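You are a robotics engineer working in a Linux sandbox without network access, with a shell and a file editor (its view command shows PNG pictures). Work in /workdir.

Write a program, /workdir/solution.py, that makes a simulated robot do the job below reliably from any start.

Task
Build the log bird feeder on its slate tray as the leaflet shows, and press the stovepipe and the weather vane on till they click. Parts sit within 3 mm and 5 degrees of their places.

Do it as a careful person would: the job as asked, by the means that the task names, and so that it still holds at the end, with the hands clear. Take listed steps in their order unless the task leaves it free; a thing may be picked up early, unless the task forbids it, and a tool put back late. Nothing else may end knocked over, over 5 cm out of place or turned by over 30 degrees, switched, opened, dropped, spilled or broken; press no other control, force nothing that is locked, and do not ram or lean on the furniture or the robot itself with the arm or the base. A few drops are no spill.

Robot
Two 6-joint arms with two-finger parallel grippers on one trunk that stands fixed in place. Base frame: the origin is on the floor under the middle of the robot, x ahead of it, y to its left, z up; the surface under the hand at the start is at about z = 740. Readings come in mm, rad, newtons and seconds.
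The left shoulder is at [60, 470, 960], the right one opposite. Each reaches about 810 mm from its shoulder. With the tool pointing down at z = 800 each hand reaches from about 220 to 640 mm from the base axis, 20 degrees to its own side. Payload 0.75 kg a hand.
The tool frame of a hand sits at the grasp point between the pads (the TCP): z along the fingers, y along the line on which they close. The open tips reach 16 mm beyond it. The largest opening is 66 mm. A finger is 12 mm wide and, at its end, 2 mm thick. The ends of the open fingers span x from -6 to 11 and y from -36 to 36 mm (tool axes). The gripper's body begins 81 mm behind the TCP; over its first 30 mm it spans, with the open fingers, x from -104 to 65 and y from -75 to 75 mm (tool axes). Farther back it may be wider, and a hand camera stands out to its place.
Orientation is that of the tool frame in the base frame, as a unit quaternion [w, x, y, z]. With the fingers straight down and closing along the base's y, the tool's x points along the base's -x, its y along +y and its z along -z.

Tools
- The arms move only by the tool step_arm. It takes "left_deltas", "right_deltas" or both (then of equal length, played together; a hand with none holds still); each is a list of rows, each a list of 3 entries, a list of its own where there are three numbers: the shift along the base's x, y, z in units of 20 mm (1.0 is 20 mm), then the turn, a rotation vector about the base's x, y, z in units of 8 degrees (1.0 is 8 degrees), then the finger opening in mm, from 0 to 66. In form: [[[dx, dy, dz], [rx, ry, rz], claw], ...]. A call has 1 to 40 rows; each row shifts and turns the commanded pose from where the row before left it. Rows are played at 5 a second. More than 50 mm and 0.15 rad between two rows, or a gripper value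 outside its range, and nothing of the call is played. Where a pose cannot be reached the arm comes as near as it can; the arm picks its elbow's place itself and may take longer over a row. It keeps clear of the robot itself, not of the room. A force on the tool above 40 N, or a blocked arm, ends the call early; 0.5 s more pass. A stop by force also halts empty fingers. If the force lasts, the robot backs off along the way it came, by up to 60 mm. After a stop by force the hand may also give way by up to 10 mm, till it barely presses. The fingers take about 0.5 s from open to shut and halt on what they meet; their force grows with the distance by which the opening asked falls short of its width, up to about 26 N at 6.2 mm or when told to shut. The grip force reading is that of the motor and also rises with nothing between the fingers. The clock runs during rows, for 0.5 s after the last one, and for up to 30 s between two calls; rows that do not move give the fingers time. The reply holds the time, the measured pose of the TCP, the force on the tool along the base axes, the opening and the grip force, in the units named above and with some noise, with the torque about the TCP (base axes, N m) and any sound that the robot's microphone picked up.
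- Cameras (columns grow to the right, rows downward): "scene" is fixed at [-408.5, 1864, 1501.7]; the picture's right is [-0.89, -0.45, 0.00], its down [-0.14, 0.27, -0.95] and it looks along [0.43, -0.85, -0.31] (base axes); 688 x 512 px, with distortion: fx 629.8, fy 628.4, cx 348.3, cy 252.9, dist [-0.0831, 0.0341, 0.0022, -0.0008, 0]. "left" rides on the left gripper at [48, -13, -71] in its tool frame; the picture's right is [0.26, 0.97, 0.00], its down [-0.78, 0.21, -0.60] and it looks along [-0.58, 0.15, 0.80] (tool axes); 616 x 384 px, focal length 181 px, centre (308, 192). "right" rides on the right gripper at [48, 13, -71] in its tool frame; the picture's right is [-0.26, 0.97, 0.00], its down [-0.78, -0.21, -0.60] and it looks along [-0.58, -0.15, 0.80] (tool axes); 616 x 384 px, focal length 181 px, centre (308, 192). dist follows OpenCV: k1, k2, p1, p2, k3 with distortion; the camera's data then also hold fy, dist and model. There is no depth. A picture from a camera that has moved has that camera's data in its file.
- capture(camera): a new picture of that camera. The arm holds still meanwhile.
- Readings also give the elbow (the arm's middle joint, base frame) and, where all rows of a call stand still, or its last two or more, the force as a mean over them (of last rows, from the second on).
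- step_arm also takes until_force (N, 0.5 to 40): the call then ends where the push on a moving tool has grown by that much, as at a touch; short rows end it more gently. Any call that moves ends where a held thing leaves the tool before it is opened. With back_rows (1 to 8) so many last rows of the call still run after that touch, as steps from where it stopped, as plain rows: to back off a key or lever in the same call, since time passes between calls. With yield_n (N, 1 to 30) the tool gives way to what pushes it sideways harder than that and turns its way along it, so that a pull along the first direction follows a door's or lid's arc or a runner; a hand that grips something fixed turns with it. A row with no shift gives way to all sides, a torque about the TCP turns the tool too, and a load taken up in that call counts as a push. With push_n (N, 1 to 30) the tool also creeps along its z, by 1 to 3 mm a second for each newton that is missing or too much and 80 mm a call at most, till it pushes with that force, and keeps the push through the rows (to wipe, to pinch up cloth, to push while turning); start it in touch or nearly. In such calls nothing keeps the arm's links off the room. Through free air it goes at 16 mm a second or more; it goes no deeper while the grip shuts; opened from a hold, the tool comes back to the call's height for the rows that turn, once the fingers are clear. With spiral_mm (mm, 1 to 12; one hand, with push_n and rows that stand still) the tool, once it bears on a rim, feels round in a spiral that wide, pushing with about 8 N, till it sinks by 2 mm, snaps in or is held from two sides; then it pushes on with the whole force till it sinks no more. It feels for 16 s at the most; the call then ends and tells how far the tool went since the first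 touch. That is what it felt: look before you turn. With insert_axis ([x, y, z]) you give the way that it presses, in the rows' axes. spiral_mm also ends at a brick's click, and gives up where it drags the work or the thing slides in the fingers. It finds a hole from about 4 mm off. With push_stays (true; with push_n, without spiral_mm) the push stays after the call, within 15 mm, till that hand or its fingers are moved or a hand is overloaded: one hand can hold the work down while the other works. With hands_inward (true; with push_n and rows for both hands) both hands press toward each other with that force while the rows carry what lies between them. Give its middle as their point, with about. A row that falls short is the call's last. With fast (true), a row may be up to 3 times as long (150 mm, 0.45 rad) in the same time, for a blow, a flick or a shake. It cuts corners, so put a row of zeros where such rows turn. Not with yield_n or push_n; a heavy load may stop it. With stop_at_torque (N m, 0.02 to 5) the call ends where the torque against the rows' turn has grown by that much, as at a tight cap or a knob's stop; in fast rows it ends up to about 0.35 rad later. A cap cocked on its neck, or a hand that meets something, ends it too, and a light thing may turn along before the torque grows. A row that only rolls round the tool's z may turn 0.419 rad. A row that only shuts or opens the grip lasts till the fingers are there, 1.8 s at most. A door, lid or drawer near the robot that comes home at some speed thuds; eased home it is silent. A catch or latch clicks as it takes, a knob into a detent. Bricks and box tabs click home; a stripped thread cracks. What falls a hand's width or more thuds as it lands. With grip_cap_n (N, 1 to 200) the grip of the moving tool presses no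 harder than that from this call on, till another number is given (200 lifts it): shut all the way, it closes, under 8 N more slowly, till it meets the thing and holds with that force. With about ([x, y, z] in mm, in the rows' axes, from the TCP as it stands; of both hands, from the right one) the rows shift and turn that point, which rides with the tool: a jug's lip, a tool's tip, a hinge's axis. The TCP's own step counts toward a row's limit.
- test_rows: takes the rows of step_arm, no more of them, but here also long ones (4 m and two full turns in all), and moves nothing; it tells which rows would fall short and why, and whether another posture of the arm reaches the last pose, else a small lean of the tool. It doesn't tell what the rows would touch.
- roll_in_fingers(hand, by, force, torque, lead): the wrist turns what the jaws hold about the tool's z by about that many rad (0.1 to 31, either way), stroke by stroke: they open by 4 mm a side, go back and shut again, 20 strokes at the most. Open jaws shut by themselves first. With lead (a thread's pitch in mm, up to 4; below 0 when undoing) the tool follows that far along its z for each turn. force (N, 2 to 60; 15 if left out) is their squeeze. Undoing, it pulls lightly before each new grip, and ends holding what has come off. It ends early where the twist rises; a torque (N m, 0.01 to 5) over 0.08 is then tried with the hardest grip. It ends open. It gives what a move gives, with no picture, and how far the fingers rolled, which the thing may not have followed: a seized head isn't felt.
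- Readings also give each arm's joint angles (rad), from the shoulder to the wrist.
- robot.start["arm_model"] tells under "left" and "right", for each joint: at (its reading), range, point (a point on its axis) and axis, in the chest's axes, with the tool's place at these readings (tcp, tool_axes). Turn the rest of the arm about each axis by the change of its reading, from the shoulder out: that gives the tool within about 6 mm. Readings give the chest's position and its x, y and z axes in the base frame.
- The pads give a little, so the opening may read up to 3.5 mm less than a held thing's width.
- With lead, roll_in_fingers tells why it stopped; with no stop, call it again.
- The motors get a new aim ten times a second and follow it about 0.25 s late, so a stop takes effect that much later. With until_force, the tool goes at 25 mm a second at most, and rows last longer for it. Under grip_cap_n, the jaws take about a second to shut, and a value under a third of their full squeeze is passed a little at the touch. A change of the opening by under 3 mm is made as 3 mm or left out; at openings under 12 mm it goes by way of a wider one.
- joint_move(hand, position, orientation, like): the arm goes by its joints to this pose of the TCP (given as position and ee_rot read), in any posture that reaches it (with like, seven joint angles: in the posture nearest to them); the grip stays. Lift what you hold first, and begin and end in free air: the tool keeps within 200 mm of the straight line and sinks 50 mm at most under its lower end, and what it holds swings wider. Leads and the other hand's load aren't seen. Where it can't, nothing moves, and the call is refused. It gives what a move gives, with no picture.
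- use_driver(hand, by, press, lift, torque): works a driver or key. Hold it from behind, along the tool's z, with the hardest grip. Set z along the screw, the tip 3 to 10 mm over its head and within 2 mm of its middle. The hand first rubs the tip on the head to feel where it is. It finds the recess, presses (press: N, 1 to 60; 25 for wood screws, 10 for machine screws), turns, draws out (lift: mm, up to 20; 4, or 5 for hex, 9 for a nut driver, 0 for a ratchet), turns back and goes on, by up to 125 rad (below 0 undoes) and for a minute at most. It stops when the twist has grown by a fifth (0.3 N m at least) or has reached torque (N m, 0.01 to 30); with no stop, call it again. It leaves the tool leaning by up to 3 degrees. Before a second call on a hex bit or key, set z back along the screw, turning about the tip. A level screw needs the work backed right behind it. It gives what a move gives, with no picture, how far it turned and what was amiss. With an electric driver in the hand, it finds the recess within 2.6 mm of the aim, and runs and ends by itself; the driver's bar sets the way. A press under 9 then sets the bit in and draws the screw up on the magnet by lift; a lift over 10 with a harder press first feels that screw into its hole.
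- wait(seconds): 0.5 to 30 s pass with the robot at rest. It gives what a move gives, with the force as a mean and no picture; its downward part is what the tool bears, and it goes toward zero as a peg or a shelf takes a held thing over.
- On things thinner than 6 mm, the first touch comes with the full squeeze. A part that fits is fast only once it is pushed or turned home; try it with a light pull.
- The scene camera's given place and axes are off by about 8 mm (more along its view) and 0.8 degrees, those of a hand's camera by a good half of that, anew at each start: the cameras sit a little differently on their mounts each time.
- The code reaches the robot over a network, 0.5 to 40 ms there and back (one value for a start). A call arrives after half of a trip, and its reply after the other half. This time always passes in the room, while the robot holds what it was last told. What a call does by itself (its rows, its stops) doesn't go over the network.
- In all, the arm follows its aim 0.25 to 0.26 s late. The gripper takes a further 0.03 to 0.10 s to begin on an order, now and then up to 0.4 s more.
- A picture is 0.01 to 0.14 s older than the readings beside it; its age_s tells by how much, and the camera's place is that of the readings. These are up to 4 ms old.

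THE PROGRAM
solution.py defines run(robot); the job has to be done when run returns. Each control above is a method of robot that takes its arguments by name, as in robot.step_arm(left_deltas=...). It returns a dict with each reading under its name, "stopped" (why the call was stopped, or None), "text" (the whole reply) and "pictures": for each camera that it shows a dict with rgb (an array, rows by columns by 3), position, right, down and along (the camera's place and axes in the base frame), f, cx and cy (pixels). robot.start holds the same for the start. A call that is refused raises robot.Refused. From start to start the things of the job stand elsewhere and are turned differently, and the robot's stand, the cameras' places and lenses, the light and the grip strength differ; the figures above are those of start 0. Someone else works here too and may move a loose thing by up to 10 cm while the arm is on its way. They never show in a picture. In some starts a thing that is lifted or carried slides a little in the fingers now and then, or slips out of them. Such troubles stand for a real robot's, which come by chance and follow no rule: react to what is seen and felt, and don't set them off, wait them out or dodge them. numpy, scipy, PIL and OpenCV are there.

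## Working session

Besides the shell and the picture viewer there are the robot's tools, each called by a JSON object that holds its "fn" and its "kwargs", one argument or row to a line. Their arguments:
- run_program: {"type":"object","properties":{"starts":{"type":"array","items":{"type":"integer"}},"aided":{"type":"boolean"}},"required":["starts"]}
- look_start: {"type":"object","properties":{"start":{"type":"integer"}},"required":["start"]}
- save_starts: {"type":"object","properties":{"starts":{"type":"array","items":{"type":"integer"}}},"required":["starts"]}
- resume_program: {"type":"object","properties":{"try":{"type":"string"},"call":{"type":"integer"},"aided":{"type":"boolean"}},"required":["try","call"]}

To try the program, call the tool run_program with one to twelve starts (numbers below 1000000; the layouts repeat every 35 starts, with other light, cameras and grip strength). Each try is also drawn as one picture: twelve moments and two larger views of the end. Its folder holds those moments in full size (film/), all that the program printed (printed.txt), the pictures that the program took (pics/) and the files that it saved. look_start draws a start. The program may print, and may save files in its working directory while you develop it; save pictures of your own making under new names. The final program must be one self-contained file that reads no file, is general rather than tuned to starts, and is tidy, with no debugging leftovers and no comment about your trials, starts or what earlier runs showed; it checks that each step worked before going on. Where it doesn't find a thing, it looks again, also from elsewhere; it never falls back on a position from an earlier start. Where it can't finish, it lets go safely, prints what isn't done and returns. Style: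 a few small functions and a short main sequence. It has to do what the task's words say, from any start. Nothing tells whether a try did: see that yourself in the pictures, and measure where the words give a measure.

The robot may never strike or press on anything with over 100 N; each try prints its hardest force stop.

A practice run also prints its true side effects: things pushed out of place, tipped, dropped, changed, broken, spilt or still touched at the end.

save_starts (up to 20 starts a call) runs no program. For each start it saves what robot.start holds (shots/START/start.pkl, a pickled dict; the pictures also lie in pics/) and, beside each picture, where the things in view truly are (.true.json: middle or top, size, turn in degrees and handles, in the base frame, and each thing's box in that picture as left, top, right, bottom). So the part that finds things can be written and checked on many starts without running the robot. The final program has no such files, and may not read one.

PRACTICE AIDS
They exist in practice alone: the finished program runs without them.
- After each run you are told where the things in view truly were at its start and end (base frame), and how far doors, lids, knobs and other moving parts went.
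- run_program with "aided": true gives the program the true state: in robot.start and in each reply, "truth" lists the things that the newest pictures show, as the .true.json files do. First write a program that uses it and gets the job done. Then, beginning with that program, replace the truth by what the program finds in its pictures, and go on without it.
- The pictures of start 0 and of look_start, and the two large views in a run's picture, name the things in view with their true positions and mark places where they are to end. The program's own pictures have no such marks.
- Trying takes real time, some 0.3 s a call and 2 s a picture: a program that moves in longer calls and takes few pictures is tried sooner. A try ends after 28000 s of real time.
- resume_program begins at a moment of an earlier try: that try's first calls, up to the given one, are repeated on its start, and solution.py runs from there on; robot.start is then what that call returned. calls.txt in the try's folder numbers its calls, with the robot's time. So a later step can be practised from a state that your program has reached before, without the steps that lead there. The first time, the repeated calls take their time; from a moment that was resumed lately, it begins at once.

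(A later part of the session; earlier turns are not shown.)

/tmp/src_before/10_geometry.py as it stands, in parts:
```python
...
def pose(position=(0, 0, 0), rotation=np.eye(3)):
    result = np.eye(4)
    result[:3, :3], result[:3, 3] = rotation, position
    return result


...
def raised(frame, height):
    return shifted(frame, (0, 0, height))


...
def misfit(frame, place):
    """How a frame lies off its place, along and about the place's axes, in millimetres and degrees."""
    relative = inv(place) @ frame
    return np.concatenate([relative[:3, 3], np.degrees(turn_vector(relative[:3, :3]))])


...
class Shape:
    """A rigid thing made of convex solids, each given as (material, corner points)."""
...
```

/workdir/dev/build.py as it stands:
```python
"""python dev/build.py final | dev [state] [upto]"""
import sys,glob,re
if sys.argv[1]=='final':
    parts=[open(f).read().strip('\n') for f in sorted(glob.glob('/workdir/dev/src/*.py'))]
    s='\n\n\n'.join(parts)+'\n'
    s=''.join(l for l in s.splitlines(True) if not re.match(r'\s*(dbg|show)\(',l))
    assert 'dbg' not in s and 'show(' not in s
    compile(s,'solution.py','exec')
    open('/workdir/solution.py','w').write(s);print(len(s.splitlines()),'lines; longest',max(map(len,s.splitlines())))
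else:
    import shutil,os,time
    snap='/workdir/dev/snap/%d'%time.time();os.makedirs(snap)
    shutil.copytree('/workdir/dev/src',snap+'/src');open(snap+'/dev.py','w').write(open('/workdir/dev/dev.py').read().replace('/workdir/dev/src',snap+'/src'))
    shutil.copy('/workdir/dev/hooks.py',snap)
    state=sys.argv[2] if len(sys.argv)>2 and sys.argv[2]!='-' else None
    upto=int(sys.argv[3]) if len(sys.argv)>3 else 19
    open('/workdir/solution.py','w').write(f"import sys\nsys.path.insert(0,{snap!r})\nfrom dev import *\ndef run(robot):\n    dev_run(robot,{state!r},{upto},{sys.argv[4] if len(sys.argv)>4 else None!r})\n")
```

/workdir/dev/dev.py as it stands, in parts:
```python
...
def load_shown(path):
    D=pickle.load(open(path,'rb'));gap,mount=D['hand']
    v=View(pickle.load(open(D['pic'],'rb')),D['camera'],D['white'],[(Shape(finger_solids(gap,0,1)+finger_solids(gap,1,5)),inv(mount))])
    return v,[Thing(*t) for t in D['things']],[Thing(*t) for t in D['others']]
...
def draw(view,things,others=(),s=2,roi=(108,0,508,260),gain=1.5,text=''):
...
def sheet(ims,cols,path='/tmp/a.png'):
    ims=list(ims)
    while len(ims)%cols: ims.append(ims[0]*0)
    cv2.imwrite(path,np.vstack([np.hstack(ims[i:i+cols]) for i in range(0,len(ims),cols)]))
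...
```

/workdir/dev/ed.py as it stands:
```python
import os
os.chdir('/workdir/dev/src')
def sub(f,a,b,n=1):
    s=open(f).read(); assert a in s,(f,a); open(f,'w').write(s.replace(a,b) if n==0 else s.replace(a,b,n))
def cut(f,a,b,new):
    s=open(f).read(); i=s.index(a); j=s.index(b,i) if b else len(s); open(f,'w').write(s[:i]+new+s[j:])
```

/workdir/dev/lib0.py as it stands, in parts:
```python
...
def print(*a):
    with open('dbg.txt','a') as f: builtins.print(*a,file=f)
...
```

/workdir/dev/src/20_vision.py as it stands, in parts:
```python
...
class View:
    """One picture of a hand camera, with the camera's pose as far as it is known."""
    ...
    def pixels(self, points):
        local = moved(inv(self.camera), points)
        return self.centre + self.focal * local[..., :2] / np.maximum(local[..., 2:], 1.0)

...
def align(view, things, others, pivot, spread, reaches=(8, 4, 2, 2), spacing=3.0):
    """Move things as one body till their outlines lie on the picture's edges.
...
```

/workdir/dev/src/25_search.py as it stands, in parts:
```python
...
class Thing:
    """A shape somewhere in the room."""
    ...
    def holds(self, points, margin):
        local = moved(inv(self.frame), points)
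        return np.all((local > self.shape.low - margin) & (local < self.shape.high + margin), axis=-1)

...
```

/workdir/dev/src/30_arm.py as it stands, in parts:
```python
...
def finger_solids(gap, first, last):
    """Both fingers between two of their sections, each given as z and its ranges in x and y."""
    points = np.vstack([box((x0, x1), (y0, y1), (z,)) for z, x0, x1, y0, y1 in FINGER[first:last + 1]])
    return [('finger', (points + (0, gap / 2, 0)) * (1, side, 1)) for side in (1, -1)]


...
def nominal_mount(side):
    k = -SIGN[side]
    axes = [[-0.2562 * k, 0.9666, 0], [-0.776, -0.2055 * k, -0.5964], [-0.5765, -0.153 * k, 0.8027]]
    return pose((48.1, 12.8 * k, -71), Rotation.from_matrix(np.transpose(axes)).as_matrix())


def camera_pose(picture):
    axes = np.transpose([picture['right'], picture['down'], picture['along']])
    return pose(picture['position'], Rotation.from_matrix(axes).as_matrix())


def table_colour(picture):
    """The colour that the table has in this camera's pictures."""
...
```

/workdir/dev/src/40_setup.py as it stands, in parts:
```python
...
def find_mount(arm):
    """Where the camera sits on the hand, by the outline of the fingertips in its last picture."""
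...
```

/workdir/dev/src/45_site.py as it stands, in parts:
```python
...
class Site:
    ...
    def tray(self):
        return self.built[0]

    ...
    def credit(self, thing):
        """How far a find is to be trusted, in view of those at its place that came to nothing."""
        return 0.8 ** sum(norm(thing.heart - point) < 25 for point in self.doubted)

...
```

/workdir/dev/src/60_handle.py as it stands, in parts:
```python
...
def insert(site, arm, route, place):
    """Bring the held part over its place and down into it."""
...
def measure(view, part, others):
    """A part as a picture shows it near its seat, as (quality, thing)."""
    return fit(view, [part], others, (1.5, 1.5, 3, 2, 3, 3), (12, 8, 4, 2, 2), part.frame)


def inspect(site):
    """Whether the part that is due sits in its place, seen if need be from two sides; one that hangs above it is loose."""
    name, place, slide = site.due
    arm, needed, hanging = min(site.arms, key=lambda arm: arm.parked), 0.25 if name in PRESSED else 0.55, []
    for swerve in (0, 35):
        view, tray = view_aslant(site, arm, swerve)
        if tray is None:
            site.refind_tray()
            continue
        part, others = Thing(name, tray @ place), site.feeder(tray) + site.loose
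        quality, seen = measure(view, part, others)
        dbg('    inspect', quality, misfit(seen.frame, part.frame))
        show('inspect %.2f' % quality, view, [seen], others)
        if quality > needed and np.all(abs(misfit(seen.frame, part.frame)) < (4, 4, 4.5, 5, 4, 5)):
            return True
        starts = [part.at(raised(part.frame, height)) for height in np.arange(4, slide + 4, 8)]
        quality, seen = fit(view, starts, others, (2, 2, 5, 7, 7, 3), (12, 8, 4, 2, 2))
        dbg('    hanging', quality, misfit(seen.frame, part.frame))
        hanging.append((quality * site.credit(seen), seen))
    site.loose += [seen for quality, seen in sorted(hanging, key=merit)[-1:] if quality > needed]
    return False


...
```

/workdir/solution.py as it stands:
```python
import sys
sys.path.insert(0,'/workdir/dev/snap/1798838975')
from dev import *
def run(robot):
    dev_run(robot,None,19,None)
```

```bash
cd /workdir; cat > dev/t_neg.py <<'E'
import sys; sys.path.insert(0,'/workdir/dev')
from dev import *
import json
from multiprocessing import Pool
def one(f):
    v,T,O=load_shown(f);t=T[0];tray=[o for o in O if o.name=='tray'][0].frame
    built=[o for o in O if o.name!='tray' and Thing('tray',tray).holds(o.heart*(1,1,0)+(0,0,760),0) and o.name!='leaflet']
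    k=len(built);name,place,slide=STEPS[k]
    if name!=t.name: return None
    res=[]
    for j in (k+1,k+2,k+3,k+4):
        if j>=len(STEPS): break
        n,p,s=STEPS[j]
        part=Thing(n,tray@p);others=O+[Thing(name,tray@place)]
        q,seen=measure(v,part,others);ok=np.all(abs(misfit(seen.frame,part.frame))<(4,4,4.5,5,4,5))
        h,_=fit(v,[part.at(raised(part.frame,x)) for x in np.arange(4,s+4,8)],others,(2,2,5,7,7,3),(12,8,4,2,2))
        res.append((n,q*ok,h,f[14:],j))
    return res
if __name__=='__main__':
    fs=sorted(glob.glob('/workdir/runs/037_start[12]*/shown/*inspect.pkl'))[::2]
    with Pool(2) as p: R=[x for r in p.map(one,fs) if r for x in r]
    for n in sorted({r[0] for r in R}):
        for c in (1,2): print(n,'seat' if c==1 else 'hang',len([r for r in R if r[0]==n]),np.array(sorted([r[c] for r in R if r[0]==n])[::-1][:8]))
    print(sorted(R,key=lambda r:-r[2])[:3])
E
OMP_NUM_THREADS=1 python dev/t_neg.py
```

```text
green gable seat 13 [0.1  0.1  0.08 0.06 0.06 0.05 0.04 0.03]
green gable hang 13 [0.12 0.09 0.06 0.05 0.04 0.04 0.04 0.04]
long log seat 60 [0.33 0.32 0.31 0.29 0.29 0.28 0.25 0.24]
long log hang 60 [0.65 0.57 0.51 0.5  0.44 0.4  0.37 0.36]
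pipe seat 12 [0.02 0.01 0.01 0.01 0.   0.   0.   0.  ]
pipe hang 12 [0.09 0.05 0.02 0.01 0.   0.   0.   0.  ]
red gable seat 12 [0.16 0.13 0.11 0.1  0.09 0.07 0.07 0.07]
red gable hang 12 [0.18 0.14 0.13 0.13 0.1  0.1  0.09 0.09]
roof seat 12 [0.01 0.01 0.01 0.01 0.   0.   0.   0.  ]
roof hang 12 [0.01 0.01 0.01 0.01 0.01 0.01 0.   0.  ]
short log seat 73 [0.32 0.28 0.28 0.27 0.25 0.23 0.23 0.23]
short log hang 73 [0.51 0.44 0.34 0.3  0.3  0.28 0.27 0.26]
vane seat 9 [0.04 0.02 0.02 0.   0.   0.   0.   0.  ]
vane hang 9 [0.03 0.02 0.01 0.   0.   0.   0.   0.  ]
[('long log', np.float64(0.0), np.float64(0.6471622768915396), '037_start26/shown/0176_inspect.pkl', 6), ('long log', np.float64(0.0), np.float64(0.5681997749527314), '037_start26/shown/0135_inspect.pkl', 6), ('short log', np.float64(0.0), np.float64(0.5145410010741334), '037_start1/shown/0268_inspect.pkl', 9)]
```

```bash
cd /workdir/dev; cat > e_.py <<'E'
from ed import *
F='60_handle.py'
sub(F,"hanging.append((quality * site.credit(seen), seen))","hanging.append((quality * site.credit(seen) * (misfit(seen.frame, part.frame)[2] > -4), seen))")
sub(F,"0.25 if name in PRESSED else 0.55","0.25 if name in PRESSED else 0.5")
E
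python e_.py; cd /workdir; cat > dev/t_raw.py <<'E'
import sys; sys.path.insert(0,'/workdir/dev')
from dev import *
import json
def pic(run,n):
    p=json.load(open(f'/workdir/runs/{run}/pics/{n}.json'));p['rgb']=cv2.imread(f'/workdir/runs/{run}/pics/{n}.png')[...,::-1].copy();return p
def raw_view(run,n,gap=66):
    side=n.split('_')[1];p=pic(run,n);A=Arm.__new__(Arm);A.side=side;A.gap=66;A.picture=pic(run,'000_'+side);A.white=table_colour(A.picture);m=find_mount(A)
    return View(p,camera_pose(p)@inv(nominal_mount(side))@m,A.white,[(Shape(finger_solids(gap,0,1)+finger_solids(gap,1,5)),inv(m))])
ims=[]
for run,n,k,c in (('036_start12','193_left',2,(505,3)),('036_start12','195_left',2,(505,3)),('036_start14','476_right',13,(454,-99)),('036_start14','478_right',13,(454,-99))):
    v=raw_view(run,n);F=lambda t:[Thing('tray',t)]+[Thing(a,t@b) for a,b,_ in STEPS[:k]]
    best=(0,)
    for dx,dy,dz in product((-12,0,12),repeat=3):
        t=pose((c[0]+dx,c[1]+dy,754+dz))
        for r in ((20,12,8),(8,4,2,2)):
            m,f=align(v,F(t),[],t,(10,10,25,3,3,5),r);t=m@t
        best=max(best,(f,t),key=merit)
        if f>0.8: break
    f,t=best;name,place,slide=STEPS[k];part=Thing(name,t@place)
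    q,seen=measure(v,part,F(t));print(n,f,'seat',q,misfit(seen.frame,part.frame))
    q,seen=fit(v,[part.at(raised(part.frame,x)) for x in np.arange(4,slide+4,8)],F(t),(2,2,5,7,7,3),(12,8,4,2,2));print('  hang',q,misfit(seen.frame,part.frame))
E
python dev/t_raw.py; OMP_NUM_THREADS=1 python dev/sim.py 1 2>&1 | cut -c1-170
```

```text
193_left 0.914890253465906 seat 0.008267153490110497 [ 0.2  -0.06 -0.15  0.01  0.2  -0.2 ]
  hang 0.943995911017256 [ 0.01 -1.95 79.17 -0.45  8.31 -1.62]
195_left 0.9063004154889716 seat 0.06063327627575491 [-0.59 -0.21  0.25 -0.01 -0.12 -0.79]
  hang 0.9526421809042841 [ 1.09 -3.07 79.06 -0.39  7.98 -0.66]
476_right 0.8525422344839382 seat 0.2575671298665811 [ 0.73 -0.06  0.27 -0.    1.86 -0.79]
  hang 0.2427182915582023 [ 0.45 -0.63  1.42  0.5   1.7  -0.71]
478_right 0.9110498144393441 seat 0.2760066202183173 [-0.28 -1.25 -0.62 -0.37  1.56 -0.19]
  hang 0.22859779783687753 [ 0.76 -0.74 20.97  1.9   0.94 -1.02]
 0  17s p g>p[9.9/2.7]>p l l s s l l s s l l s s g r R I v>v  | 
 1  17s p p l l s s l l s s l l[10.3/4.1] s s[13.5/7.8]>s g r R I v[18.9/5.3]>v>v  | 
 2  12s p p l l s s l l s s l l s s g r R I v[14.9/3.1]>v>v  | 
 3  18s p p>p l>l l s s l l s s l l s s[11.5/4.4]>s g r R I v>v  | 
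 4  20s p p>p l l s s l l s s l l[16.2/4.8]^l s>s s g r R I v[11.9/1.1]>v>v  | 
 5  13s p p[8.5/4.0] l l s s l l s s l l s s g r R I v>v  | 
 6  11s p p l l s s l l s s l l s s g r R>R I v>v  | 
 7  21s p p>p l l s s l l s s l l s>s s[10.1/4.1]>s g r R I v[8.8/1.9]>v  | 
 8  15s p p l l s s l l s s l l[8.3/4.0] s s g r R I v[15.9/4.3]>v>v  | 
 9  28s p p l>l l s s l>l l s>s s l>l l s>s s[14.7/6.4]>s g r R I v>v  | 
10  16s p p[10.1/4.1]>p l l s s l l s s l l[13.4/6.4]>l s s g r R I v>v  | 
11  15s p p[16.3/8.3]>p l l s s l l s s l l s s[9.1/4.0] g r R I v[13.8/1.7]>v>v  | 
12  11s p p l l s s l l s s l l s s g r R I[11.5/4.3]>I v>v  | 
13  11s p p l l s s l l s s l l s s g>g r R I v>v  | 
14  26s p p l>l l s s l>l l s s l>l l s>s s[15.3/9.1]>s g r R I v[13.6/3.1]>v>v  | 
15  36s p p l>l>l l[9.4/1.5]>l s s l>l l>l s s l>l l>l s>s s[11.4/5.9]>s g r R I v[13.8/3.3]>v>v  | 
16  22s p p[9.1/4.1]>p l l s s l l s>s s l l s>s s g r R I v[16.1/5.3]>v>v  | 
17  15s p p l l s s l l s s l l s s[9.4/2.1]>s g r R I v[14.3/3.1]>v>v  | 
20  37s D40 p p l l s s l l s s l l s[9.6/4.1]>D100 s s g r R>R I[20.0/10.9] v>v  | 
21  13s p p>p l l s s l l s s l l s s[8.9/4.1] g>g r R>R I v[9.8/1.9]>v  | 
26  20s p p[9.5/4.4]>p l l s s l l s>s s l l s>s s[12.1/5.8]>s g r R I[11.0/4.3]>I v>v  | 
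28  11s p p[11.3/4.8]>p l l s s l l s s l l[9.4/2.7] s s g r R>R I v[8.3/1.9]>v  | 
30   8s p p l l s s l l s s l l s s g r R I v[8.8/1.9]>v  | 
33  15s p p l l s s l l s s l l s[11.7/4.2]>s s[11.5/5.9]>s g r R I v[22.9/8.3]>v>v  | 
```

```bash
cd /workdir; python dev/build.py dev
```

```text
(no output)
```

{"fn": "run_program", "kwargs": {
  "starts": [18,19,22,23,24,25,27,29]
}}

```text
start 18: the program ran to its end; ended at 1103 s after 514 calls; force stops 0; side effects: none; picture: runs/038_start18/film.png
truly, at the start (base frame, mm): birch perch middle [268.0, 117.0, 746.0], turned -121.0 degrees; birch perch middle [286.0, -2.0, 746.0], turned 10.0 degrees; long log middle [262.0, 443.0, 752.0], turned 68.0 degrees; long log middle [327.0, 415.0, 752.0], turned -91.0 degrees; short log middle [260.0, 261.0, 752.0], turned -92.0 degrees; short log middle [335.0, 245.0, 752.0], turned -97.0 degrees; long log middle [385.0, 463.0, 752.0], turned 83.0 degrees; long log middle [441.0, 415.0, 752.0], turned -92.0 degrees; short log middle [384.0, 255.0, 752.0], turned -89.0 degrees; short log middle [538.0, 208.0, 752.0], turned -28.0 degrees; long log middle [497.0, 330.0, 752.0], turned 91.0 degrees; long log middle [646.0, 475.0, 752.0], turned -57.0 degrees; short log middle [594.0, 84.0, 752.0], turned 112.0 degrees; short log middle [698.0, 338.0, 752.0], turned 35.0 degrees; red gable middle [486.0, -147.0, 789.0], turned -110.0 degrees; green gable middle [575.0, -91.0, 789.0], turned -99.0 degrees
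truly, at the end (base frame, mm): birch perch middle [455.0, 144.0, 776.0], turned 180.0 degrees; birch perch middle [453.0, -43.0, 776.0], turned -1.0 degrees; long log middle [489.0, 51.0, 813.0], turned 89.0 degrees; long log middle [419.0, 51.0, 813.0], turned -91.0 degrees; short log middle [454.0, 96.0, 801.0], turned 179.0 degrees; short log middle [453.0, 6.0, 778.0], turned 179.0 degrees; long log middle [488.0, 50.0, 766.0], turned 90.0 degrees; long log middle [418.0, 51.0, 766.0], turned -90.0 degrees; short log middle [454.0, 95.0, 778.0], turned -1.0 degrees; short log middle [453.0, 6.0, 801.0], turned -1.0 degrees; long log middle [490.0, 50.0, 789.0], turned 90.0 degrees; long log middle [418.0, 50.0, 789.0], turned -91.0 degrees; short log middle [454.0, 96.0, 825.0], turned 180.0 degrees; short log middle [453.0, 6.0, 825.0], turned 0.0 degrees; red gable middle [418.0, 50.0, 875.0], turned -90.0 degrees; shingled roof middle [454.0, 50.0, 882.0], turned -90.0 degrees

start 19: the program ran to its end; ended at 1193 s after 546 calls; force stops 0; side effects: none; picture: runs/038_start19/film.png
truly, at the start (base frame, mm): birch perch middle [251.0, -77.0, 746.0], turned -112.0 degrees; birch perch middle [343.0, -70.0, 746.0], turned 95.0 degrees; long log middle [268.0, 337.0, 752.0], turned -102.0 degrees; long log middle [353.0, 338.0, 752.0], turned -89.0 degrees; short log middle [262.0, 95.0, 752.0], turned -103.0 degrees; short log middle [340.0, 149.0, 752.0], turned -87.0 degrees; long log middle [604.0, 439.0, 752.0], turned -77.0 degrees; long log middle [423.0, 320.0, 752.0], turned -96.0 degrees; short log middle [413.0, 149.0, 752.0], turned -105.0 degrees; short log middle [513.0, 182.0, 752.0], turned 164.0 degrees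; long log middle [511.0, 295.0, 752.0], turned -68.0 degrees; long log middle [612.0, 285.0, 752.0], turned 127.0 degrees; short log middle [595.0, -48.0, 752.0], turned -88.0 degrees; short log middle [522.0, 103.0, 752.0], turned 162.0 degrees; red gable middle [485.0, -294.0, 789.0], turned -106.0 degrees; green gable middle [404.0, -280.0, 789.0], turned -75.0 degrees
truly, at the end (base frame, mm): birch perch middle [454.0, -142.0, 776.0], turned 179.0 degrees; birch perch middle [455.0, 44.0, 776.0], turned 179.0 degrees; long log middle [419.0, -48.0, 813.0], turned 90.0 degrees; long log middle [419.0, -49.0, 766.0], turned -90.0 degrees; short log middle [455.0, -93.0, 778.0], turned 180.0 degrees; short log middle [453.0, -94.0, 801.0], turned 179.0 degrees; long log middle [489.0, -50.0, 813.0], turned -90.0 degrees; long log middle [490.0, -50.0, 789.0], turned -90.0 degrees; short log middle [453.0, -5.0, 778.0], turned 0.0 degrees; short log middle [455.0, -5.0, 801.0], turned 180.0 degrees; long log middle [488.0, -50.0, 766.0], turned 90.0 degrees; long log middle [419.0, -50.0, 789.0], turned 90.0 degrees; short log middle [455.0, -93.0, 825.0], turned 0.0 degrees; red gable middle [420.0, -48.0, 875.0], turned -91.0 degrees; shingled roof middle [455.0, -49.0, 882.0], turned -91.0 degrees; stovepipe middle [489.0, -50.0, 936.0], turned 151.0 degrees

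start 22: the program ran to its end; ended at 1414 s after 714 calls; force stops 0; side effects: none; picture: runs/038_start22/film.png
truly, at the start (base frame, mm): birch perch middle [284.0, -78.0, 746.0], turned 11.0 degrees; birch perch middle [428.0, -306.0, 746.0], turned 87.0 degrees; long log middle [238.0, 290.0, 752.0], turned -90.0 degrees; long log middle [299.0, 331.0, 752.0], turned -92.0 degrees; short log middle [584.0, 91.0, 752.0], turned -97.0 degrees; short log middle [331.0, 72.0, 752.0], turned -88.0 degrees; long log middle [373.0, 296.0, 752.0], turned -79.0 degrees; long log middle [431.0, 337.0, 752.0], turned -87.0 degrees; short log middle [285.0, 83.0, 752.0], turned -92.0 degrees; short log middle [293.0, -26.0, 752.0], turned -8.0 degrees; long log middle [498.0, 361.0, 752.0], turned -88.0 degrees; long log middle [541.0, 292.0, 752.0], turned -90.0 degrees; short log middle [477.0, 141.0, 752.0], turned -75.0 degrees; short log middle [655.0, 349.0, 752.0], turned 27.0 degrees; red gable middle [464.0, -268.0, 789.0], turned -90.0 degrees; green gable middle [510.0, -310.0, 789.0], turned -96.0 degrees
truly, at the end (base frame, mm): birch perch middle [454.0, -143.0, 776.0], turned 0.0 degrees; birch perch middle [455.0, 43.0, 776.0], turned 0.0 degrees; long log middle [420.0, -51.0, 813.0], turned -89.0 degrees; long log middle [420.0, -49.0, 766.0], turned 89.0 degrees; short log middle [454.0, -5.0, 825.0], turned 0.0 degrees; short log middle [455.0, -96.0, 825.0], turned -180.0 degrees; long log middle [490.0, -49.0, 813.0], turned 90.0 degrees; long log middle [491.0, -49.0, 766.0], turned -90.0 degrees; short log middle [455.0, -96.0, 801.0], turned -180.0 degrees; short log middle [456.0, -94.0, 778.0], turned 180.0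 degrees; long log middle [491.0, -49.0, 789.0], turned -90.0 degrees; long log middle [420.0, -49.0, 789.0], turned -91.0 degrees; short log middle [456.0, -4.0, 778.0], turned 0.0 degrees; short log middle [456.0, -4.0, 801.0], turned 0.0 degrees; red gable middle [420.0, -49.0, 875.0], turned 90.0 degrees; green gable middle [490.0, -51.0, 875.0], turned -91.0 degrees

start 23: the program ran to its end; ended at 1295 s after 612 calls; force stops 0; side effects: none; picture: runs/038_start23/film.png
truly, at the start (base frame, mm): birch perch middle [305.0, -13.0, 746.0], turned 43.0 degrees; birch perch middle [335.0, 151.0, 746.0], turned -88.0 degrees; long log middle [313.0, 319.0, 752.0], turned 96.0 degrees; long log middle [450.0, 457.0, 752.0], turned 83.0 degrees; short log middle [558.0, 201.0, 752.0], turned 6.0 degrees; long log middle [394.0, 460.0, 752.0], turned -91.0 degrees; long log middle [616.0, 457.0, 752.0], turned -178.0 degrees; short log middle [380.0, 291.0, 752.0], turned -86.0 degrees; short log middle [454.0, 249.0, 752.0], turned -90.0 degrees; long log middle [498.0, 415.0, 752.0], turned -90.0 degrees; long log middle [564.0, 339.0, 752.0], turned 82.0 degrees; short log middle [590.0, 40.0, 752.0], turned -64.0 degrees; short log middle [684.0, 305.0, 752.0], turned -82.0 degrees; red gable middle [435.0, -177.0, 789.0], turned -77.0 degrees; green gable middle [530.0, -148.0, 789.0], turned -70.0 degrees; shingled roof middle [307.0, -221.0, 773.0], turned -109.0 degrees
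truly, at the end (base frame, mm): birch perch middle [455.0, -43.0, 776.0], turned 180.0 degrees; birch perch middle [455.0, 143.0, 776.0], turned -180.0 degrees; long log middle [491.0, 49.0, 813.0], turned -90.0 degrees; long log middle [421.0, 51.0, 766.0], turned 90.0 degrees; short log middle [456.0, 5.0, 801.0], turned 0.0 degrees; short log middle [456.0, 95.0, 801.0], turned -180.0 degrees; long log middle [420.0, 49.0, 789.0], turned -90.0 degrees; long log middle [420.0, 49.0, 813.0], turned -91.0 degrees; short log middle [454.0, 95.0, 778.0], turned 180.0 degrees; short log middle [456.0, 5.0, 778.0], turned 0.0 degrees; long log middle [490.0, 50.0, 789.0], turned -90.0 degrees; long log middle [490.0, 51.0, 766.0], turned 90.0 degrees; short log middle [456.0, 4.0, 825.0], turned 0.0 degrees; short log middle [456.0, 95.0, 825.0], turned 0.0 degrees; red gable middle [421.0, 51.0, 875.0], turned 90.0 degrees; green gable middle [490.0, 49.0, 875.0], turned -90.0 degrees

start 24: the program ran to its end; ended at 1207 s after 566 calls; force stops 0; side effects: none; picture: runs/038_start24/film.png
truly, at the start (base frame, mm): birch perch middle [290.0, 9.0, 746.0], turned -90.0 degrees; birch perch middle [585.0, 47.0, 746.0], turned 111.0 degrees; long log middle [334.0, 480.0, 752.0], turned -90.0 degrees; long log middle [484.0, 526.0, 752.0], turned 102.0 degrees; short log middle [326.0, 330.0, 752.0], turned 85.0 degrees; short log middle [289.0, 193.0, 752.0], turned 112.0 degrees; long log middle [378.0, 398.0, 752.0], turned -90.0 degrees; long log middle [498.0, 371.0, 752.0], turned -18.0 degrees; short log middle [607.0, 183.0, 752.0], turned 97.0 degrees; short log middle [445.0, 251.0, 752.0], turned -100.0 degrees; long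 log middle [659.0, 449.0, 752.0], turned -66.0 degrees; long log middle [566.0, 522.0, 752.0], turned -109.0 degrees; short log middle [533.0, 236.0, 752.0], turned -76.0 degrees; short log middle [673.0, 306.0, 752.0], turned 149.0 degrees; red gable middle [508.0, -197.0, 789.0], turned -61.0 degrees; green gable middle [587.0, -182.0, 789.0], turned -94.0 degrees
truly, at the end (base frame, mm): birch perch middle [456.0, -44.0, 776.0], turned -180.0 degrees; birch perch middle [455.0, 142.0, 776.0], turned 0.0 degrees; long log middle [491.0, 48.0, 813.0], turned -90.0 degrees; long log middle [491.0, 48.0, 789.0], turned 90.0 degrees; short log middle [456.0, 93.0, 801.0], turned 0.0 degrees; short log middle [455.0, 3.0, 778.0], turned 0.0 degrees; long log middle [420.0, 48.0, 766.0], turned -90.0 degrees; long log middle [421.0, 48.0, 789.0], turned 90.0 degrees; short log middle [456.0, 93.0, 825.0], turned -180.0 degrees; short log middle [456.0, 93.0, 778.0], turned 0.0 degrees; long log middle [421.0, 48.0, 813.0], turned -90.0 degrees; long log middle [490.0, 49.0, 766.0], turned -90.0 degrees; short log middle [456.0, 3.0, 801.0], turned 0.0 degrees; short log middle [456.0, 3.0, 825.0], turned -180.0 degrees; red gable middle [421.0, 48.0, 875.0], turned 90.0 degrees; green gable middle [491.0, 49.0, 875.0], turned -90.0 degrees

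start 25: the program ran to its end; ended at 1087 s after 504 calls; force stops 0; side effects: none; picture: runs/038_start25/film.png
truly, at the start (base frame, mm): birch perch middle [257.0, 120.0, 746.0], turned 67.0 degrees; birch perch middle [313.0, 29.0, 746.0], turned -85.0 degrees; long log middle [252.0, 404.0, 752.0], turned -76.0 degrees; long log middle [321.0, 454.0, 752.0], turned -79.0 degrees; short log middle [264.0, 256.0, 752.0], turned -96.0 degrees; short log middle [338.0, 204.0, 752.0], turned -94.0 degrees; long log middle [374.0, 453.0, 752.0], turned -90.0 degrees; long log middle [422.0, 404.0, 752.0], turned -96.0 degrees; short log middle [384.0, 255.0, 752.0], turned -89.0 degrees; short log middle [350.0, 12.0, 752.0], turned -89.0 degrees; long log middle [534.0, 329.0, 752.0], turned -106.0 degrees; long log middle [604.0, 496.0, 752.0], turned -93.0 degrees; short log middle [610.0, 334.0, 752.0], turned -81.0 degrees; short log middle [434.0, 257.0, 752.0], turned 90.0 degrees; red gable middle [518.0, -192.0, 789.0], turned -97.0 degrees; green gable middle [584.0, -132.0, 789.0], turned -102.0 degrees
truly, at the end (base frame, mm): birch perch middle [455.0, 143.0, 776.0], turned 0.0 degrees; birch perch middle [455.0, -43.0, 776.0], turned -180.0 degrees; long log middle [419.0, 50.0, 813.0], turned 90.0 degrees; long log middle [490.0, 49.0, 813.0], turned 90.0 degrees; short log middle [454.0, 5.0, 825.0], turned 0.0 degrees; short log middle [454.0, 95.0, 801.0], turned -180.0 degrees; long log middle [490.0, 51.0, 766.0], turned 90.0 degrees; long log middle [490.0, 50.0, 789.0], turned -90.0 degrees; short log middle [454.0, 95.0, 778.0], turned 180.0 degrees; short log middle [454.0, 94.0, 825.0], turned 180.0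 degrees; long log middle [420.0, 51.0, 766.0], turned -90.0 degrees; long log middle [420.0, 49.0, 789.0], turned -90.0 degrees; short log middle [455.0, 5.0, 801.0], turned 0.0 degrees; short log middle [455.0, 5.0, 778.0], turned -180.0 degrees; red gable middle [420.0, 49.0, 875.0], turned -89.0 degrees; green gable middle [489.0, 50.0, 875.0], turned -90.0 degrees

start 27: the program ran to its end; ended at 1146 s after 529 calls; force stops 0; side effects: none; picture: runs/038_start27/film.png
truly, at the start (base frame, mm): birch perch middle [283.0, -56.0, 746.0], turned 97.0 degrees; birch perch middle [387.0, -21.0, 746.0], turned -97.0 degrees; long log middle [281.0, 386.0, 752.0], turned -87.0 degrees; long log middle [354.0, 415.0, 752.0], turned 115.0 degrees; short log middle [306.0, 100.0, 752.0], turned -111.0 degrees; short log middle [367.0, 150.0, 752.0], turned -93.0 degrees; long log middle [447.0, 372.0, 752.0], turned -88.0 degrees; long log middle [567.0, 345.0, 752.0], turned -89.0 degrees; short log middle [442.0, 198.0, 752.0], turned -97.0 degrees; short log middle [501.0, 197.0, 752.0], turned -82.0 degrees; long log middle [672.0, 491.0, 752.0], turned -171.0 degrees; long log middle [647.0, 358.0, 752.0], turned 90.0 degrees; short log middle [565.0, 194.0, 752.0], turned -87.0 degrees; short log middle [652.0, 148.0, 752.0], turned -81.0 degrees; red gable middle [525.0, -212.0, 789.0], turned -92.0 degrees; green gable middle [628.0, -211.0, 789.0], turned -93.0 degrees
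truly, at the end (base frame, mm): birch perch middle [505.0, -93.0, 776.0], turned 0.0 degrees; birch perch middle [505.0, 92.0, 776.0], turned 0.0 degrees; long log middle [541.0, -1.0, 813.0], turned 90.0 degrees; long log middle [540.0, -1.0, 789.0], turned -90.0 degrees; short log middle [505.0, -44.0, 778.0], turned -180.0 degrees; short log middle [505.0, -44.0, 801.0], turned 180.0 degrees; long log middle [539.0, 0.0, 766.0], turned -90.0 degrees; long log middle [469.0, 1.0, 766.0], turned -90.0 degrees; short log middle [505.0, 44.0, 778.0], turned 0.0 degrees; short log middle [506.0, 45.0, 801.0], turned 0.0 degrees; long log middle [470.0, -1.0, 789.0], turned 91.0 degrees; long log middle [471.0, -1.0, 813.0], turned 90.0 degrees; short log middle [504.0, -45.0, 825.0], turned 0.0 degrees; short log middle [504.0, 45.0, 825.0], turned 0.0 degrees; red gable middle [469.0, 0.0, 875.0], turned -90.0 degrees; green gable middle [540.0, 0.0, 875.0], turned -90.0 degrees

start 29: the program ran to its end; ended at 1722 s after 794 calls; force stops 0; side effects: none; picture: runs/038_start29/film.png
truly, at the start (base frame, mm): birch perch middle [305.0, -30.0, 746.0], turned -102.0 degrees; birch perch middle [367.0, -69.0, 746.0], turned -79.0 degrees; long log middle [307.0, 309.0, 752.0], turned -80.0 degrees; long log middle [363.0, 359.0, 752.0], turned -87.0 degrees; short log middle [299.0, 164.0, 752.0], turned -106.0 degrees; short log middle [366.0, 181.0, 752.0], turned 84.0 degrees; long log middle [433.0, 341.0, 752.0], turned -79.0 degrees; long log middle [499.0, 349.0, 752.0], turned -98.0 degrees; short log middle [486.0, 185.0, 752.0], turned -43.0 degrees; short log middle [385.0, 499.0, 752.0], turned 147.0 degrees; long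 log middle [550.0, 357.0, 752.0], turned -88.0 degrees; long log middle [639.0, 147.0, 752.0], turned 103.0 degrees; short log middle [680.0, 292.0, 752.0], turned 153.0 degrees; short log middle [677.0, 415.0, 752.0], turned -118.0 degrees; red gable middle [447.0, -209.0, 789.0], turned -92.0 degrees; green gable middle [585.0, -230.0, 789.0], turned -70.0 degrees
truly, at the end (base frame, mm): birch perch middle [504.0, -93.0, 776.0], turned 0.0 degrees; birch perch middle [505.0, 93.0, 776.0], turned 0.0 degrees; long log middle [469.0, 0.0, 813.0], turned 90.0 degrees; long log middle [469.0, -1.0, 789.0], turned 90.0 degrees; short log middle [504.0, -45.0, 778.0], turned -180.0 degrees; long log middle [469.0, 1.0, 766.0], turned 90.0 degrees; long log middle [539.0, -1.0, 766.0], turned -90.0 degrees; short log middle [504.0, -46.0, 825.0], turned 0.0 degrees; short log middle [504.0, 44.0, 801.0], turned 0.0 degrees; long log middle [540.0, -1.0, 789.0], turned -90.0 degrees; long log middle [540.0, 0.0, 813.0], turned -90.0 degrees; short log middle [504.0, 44.0, 778.0], turned -180.0 degrees; short log middle [504.0, -45.0, 801.0], turned 180.0 degrees; red gable middle [469.0, -1.0, 875.0], turned -90.0 degrees; shingled roof middle [504.0, -1.0, 882.0], turned -90.0 degrees; stovepipe middle [539.0, -1.0, 936.0], turned -125.0 degrees
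```

```bash
cd /workdir; cat > dev/sum.sh <<'E'
#!/bin/bash
for d in /workdir/runs/$1_*; do echo "== $(basename $d) snaps $(grep -c 'heard=snap' $d/dbg.txt)"; awk '/^STEP/{s=$2} /SETBACK|FAIL|dragged|lost|stopped|hanging|DROP/{print s,$0} /END/{print} /final/{if($3>q[$2]){q[$2]=$3;l[$2]=$0}} END{for(k in l)print l[k]}' $d/dbg.txt | sed 's/  */ /g' | cut -c1-110 | uniq -c | sed 's/^ *//' | head -${2:-18}; done
E
chmod +x dev/sum.sh; dev/sum.sh 038
```

```text
== 038_start18 snaps 2
1 10 SETBACK the fingers missed the long log
1 10 lost long log [326.3 417.2 751.8]
1 10 SETBACK the long log is not where it was
1 10 hanging 0.20 [0.2 1.3 -2.3 1.7 -0.8 0.0]
1 10 hanging 0.19 [7.5 -0.1 6.7 -0.1 3.2 -1.2]
1 18 SETBACK the vane has moved
1 END call 508 t 2395 cpu 117
1  final vane 0.84 [-0.4 -0.0 0.0 -0.1 0.4 1.1]
1  final pipe 0.66 [0.2 0.1 0.2 -0.2 0.4 -0.0]
1  final roof 0.88 [-0.1 0.9 0.5 -1.1 -0.2 0.1]
== 038_start19 snaps 2
1 5 SETBACK the short log is not where it was
1 12 SETBACK the short log has moved
1 END call 539 t 2451 cpu 126
1  final vane 0.75 [-0.1 -0.7 -0.1 -0.1 -0.7 -0.8]
1  final pipe 0.68 [-0.2 -0.5 -0.0 -0.1 0.3 0.0]
1  final roof 0.85 [-0.1 -0.3 -0.2 0.6 -0.3 -0.5]
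== 038_start22 snaps 2
1 2 hanging 1.02 [0.9 0.4 72.0 -4.1 7.1 -0.3]
1 2 hanging 1.05 [0.3 -0.1 71.1 -3.0 7.2 -0.7]
1 17 SETBACK the pipe is not where it was
1 17 SETBACK the pipe did not go on
2 17 SETBACK the pipe is not on its pins
1 END call 707 t 4505 cpu 133
1  final vane 0.91 [0.0 -0.0 0.5 -0.4 0.2 0.1]
1  final pipe 0.72 [0.1 0.1 -0.6 -0.3 0.4 0.0]
1  final roof 0.87 [-0.2 -0.8 0.5 0.7 -0.2 -0.3]
== 038_start23 snaps 2
1 17 SETBACK the pipe is not on its pins
1 18 SETBACK the vane has moved
1 18 [547] stopped=stopped in row 6 (right hand): the held thing left the tool; the commanded pose is now the me
1 18 SETBACK stopped in row 6 (right hand): the held thing left the tool; the commanded pose is now the measured
1 18 hanging 0.01 [-0.1 -0.6 5.6 -0.5 0.1 0.0]
1 18 hanging 0.10 [-0.2 -0.0 5.7 1.4 -1.6 0.2]
1 18 SETBACK the vane is not where it was
1 END call 606 t 2963 cpu 133
1  final vane 0.80 [-0.3 -0.2 -0.3 0.1 0.3 1.6]
1  final pipe 0.60 [-0.3 0.4 -1.0 -0.5 -0.1 0.0]
1  final roof 0.83 [-0.3 0.6 0.4 -0.6 -0.1 -0.2]
== 038_start24 snaps 2
1 18 SETBACK the vane has moved
1 END call 560 t 2543 cpu 121
1  final vane 0.85 [-0.4 0.0 0.0 -0.5 1.2 -0.3]
1  final pipe 0.40 [-0.0 0.3 -0.2 -0.4 0.4 0.0]
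1  final roof 0.83 [0.5 0.6 0.4 -0.6 -0.3 0.2]
== 038_start25 snaps 2
1 1 SETBACK the perch is not where it was
1 17 SETBACK the pipe has moved
1 END call 498 t 2518 cpu 112
1  final vane 0.81 [-0.5 -0.5 0.1 -0.2 0.7 -0.8]
1  final pipe 0.79 [-0.2 0.4 -0.6 -0.3 0.2 0.0]
1  final roof 0.87 [-0.4 0.6 0.1 -0.9 -0.2 0.3]
== 038_start27 snaps 2
1 17 SETBACK the pipe is not on its pins
1 END call 522 t 2531 cpu 118
1  final vane 0.84 [-0.2 -0.2 -0.1 -0.0 0.1 -1.5]
1  final pipe 0.65 [0.0 -0.1 -1.1 0.1 0.2 0.0]
1  final roof 0.90 [0.0 0.4 -0.1 -0.6 -0.1 -0.2]
== 038_start29 snaps 2
2 0 SETBACK the perch does not lie in its cradles
1 0 SETBACK the perch is not where it was
1 8 SETBACK the short log did not go on
2 9 SETBACK the short log has moved
1 11 lost long log [238.7 -555.2 751.8]
1 11 SETBACK the long log is not where it was
1 11 hanging 0.23 [-0.7 0.6 -2.3 -3.7 5.0 -0.6]
1 11 hanging 0.22 [0.7 0.2 3.8 -0.4 -5.1 -0.7]
1 11 SETBACK the long log has moved
1 11 SETBACK the long log is not where it was
1 12 SETBACK the short log has moved
1 13 SETBACK the short log has moved
1 18 [695] stopped=stopped in row 5 (right hand): the held thing left the tool; the commanded pose is now the me
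1 18 SETBACK stopped in row 5 (right hand): the held thing left the tool; the commanded pose is now the measured
1 18 hanging 0.01 [0.0 -0.2 4.6 -0.2 0.0 0.0]
1 18 hanging 0.15 [-0.9 -0.0 5.2 1.8 0.5 0.2]
1 18 SETBACK the vane has moved
1 18 SETBACK the vane is not where it was
```

```bash
cd /workdir; cat > dev/fin.py <<'E'
import sys; sys.path.insert(0,'/workdir/dev')
from dev import *
ims=[]
for d in sorted(glob.glob(f'/workdir/runs/{sys.argv[1]}_*')):
    fs=sorted(glob.glob(d+'/shown/*final.pkl'))
    if fs:
        v,T,O=load_shown(fs[-1]);c=v.pixels(T[-1].heart-(0,0,50));x0,y0=int(np.clip(c[0]-100,0,416)),int(np.clip(c[1]-100,0,184))
        ims.append(draw(v,[],O,s=1.6,roi=(x0,y0,x0+200,y0+200),gain=1.3,text=d[18:]))
sheet(ims,4)
E
python dev/fin.py 038; awk '/STEP 2 /{f=1} f' runs/038_start22/dbg.txt | grep -v "settle" | head -42 | cut -c1-110
```

```text
STEP 2 long log call 115 t 500 cpu 40
  start long log [432.6 339.0 752.7] left cost 6.8 grasp 2.3 direct
    look 1.11 [2.4 0.5 -0.7 -0.0 -0.0 -0.1]
    gap 22.60 [0.8 -1.5 1.8 -0.1 -0.1 0.1]
    load 1.03 [-0.9 -1.5 2.3 -0.5 -0.1 -0.6]
    load 1.03 [0.1 -0.1 0.1 -0.1 0.3 0.2]
    sight 0.98 [-0.3 -0.7 -0.0 -0.3 -0.1 0.1]
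    load 1.08 [-0.0 0.0 -0.0 0.1 -0.0 0.0]
    sight 0.97 [-0.2 0.4 -0.1 -0.2 -0.1 -0.0]
    load 1.04 [0.0 0.1 -0.1 0.1 -0.3 0.5]
    sight 0.97 [0.1 0.5 -0.3 -0.2 -0.1 0.0]
      thread 0 [0.0 0.0 -8.0] [-1.7 1.2 -1.1]
      thread 1 [1.2 -0.8 -8.0] [-1.1 -0.5 -5.0]
    load 0.87 [1.2 0.3 1.6 1.7 -0.3 -0.5]
    sight 0.95 [-0.4 0.5 -0.3 -0.2 -0.1 -0.0]
    threaded [0.8 0.8 -6.8 1.3 0.5 -1.0]
      lower [-0.1 -1.3 64.7 -0.7 -0.3 -0.4]
      lower [0.5 -3.1 63.1 -1.4 -0.7 -0.5]
      lower [0.7 -3.3 62.5 -1.5 -0.9 -0.3]
    load 0.77 [-0.2 -0.5 -4.7 -1.7 -5.5 1.0]
    sight 0.96 [0.3 0.2 -0.5 -0.1 -0.1 0.0]
    threaded [0.3 -0.2 -16.2 -2.8 7.2 -0.4]
    sight 0.90 [-0.4 -1.4 -0.1 -0.0 -0.0 0.1]
    inspect 0.01 [0.2 -0.1 -0.1 0.0 0.2 -0.3]
    hanging 1.02 [0.9 0.4 72.0 -4.1 7.1 -0.3]
    sight 0.88 [-0.9 -1.5 0.2 -0.2 -0.3 -0.1]
    inspect 0.01 [-0.0 -0.0 0.1 0.0 0.0 0.0]
    hanging 1.05 [0.3 -0.1 71.1 -3.0 7.2 -0.7]
  start long log [490.9 -47.8 837.3] right cost 4.5 grasp 0.1 direct
    look 1.00 [0.6 -0.3 -1.0 3.1 -0.1 0.4]
    gap 22.60 [-1.4 -0.8 1.0 -0.1 0.0 -0.3]
    load 1.14 [-0.8 -1.3 -0.4 -3.3 0.2 -0.6]
    load 1.08 [0.0 -0.0 0.1 -0.0 -0.1 -0.0]
    sight 0.83 [0.0 0.4 -0.2 -0.3 -0.2 0.0]
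    load 1.10 [-0.0 0.0 -0.1 0.0 -0.0 0.0]
    sight 0.85 [-0.1 0.1 -0.2 -0.3 -0.2 0.0]
    load 0.98 [-0.1 0.0 -0.0 -0.0 0.1 0.0]
    sight 0.81 [-0.7 0.7 -0.3 -0.3 -0.2 -0.0]
      thread 0 [0.0 0.0 -8.0] [-0.4 -0.6 -8.2]
    threaded [-0.5 0.5 -8.2 -0.3 0.3 0.0]
      lower [-1.2 -1.7 40.4 -0.1 -0.2 0.4]
      lower [-1.0 -1.4 15.7 0.1 0.1 0.3]
```

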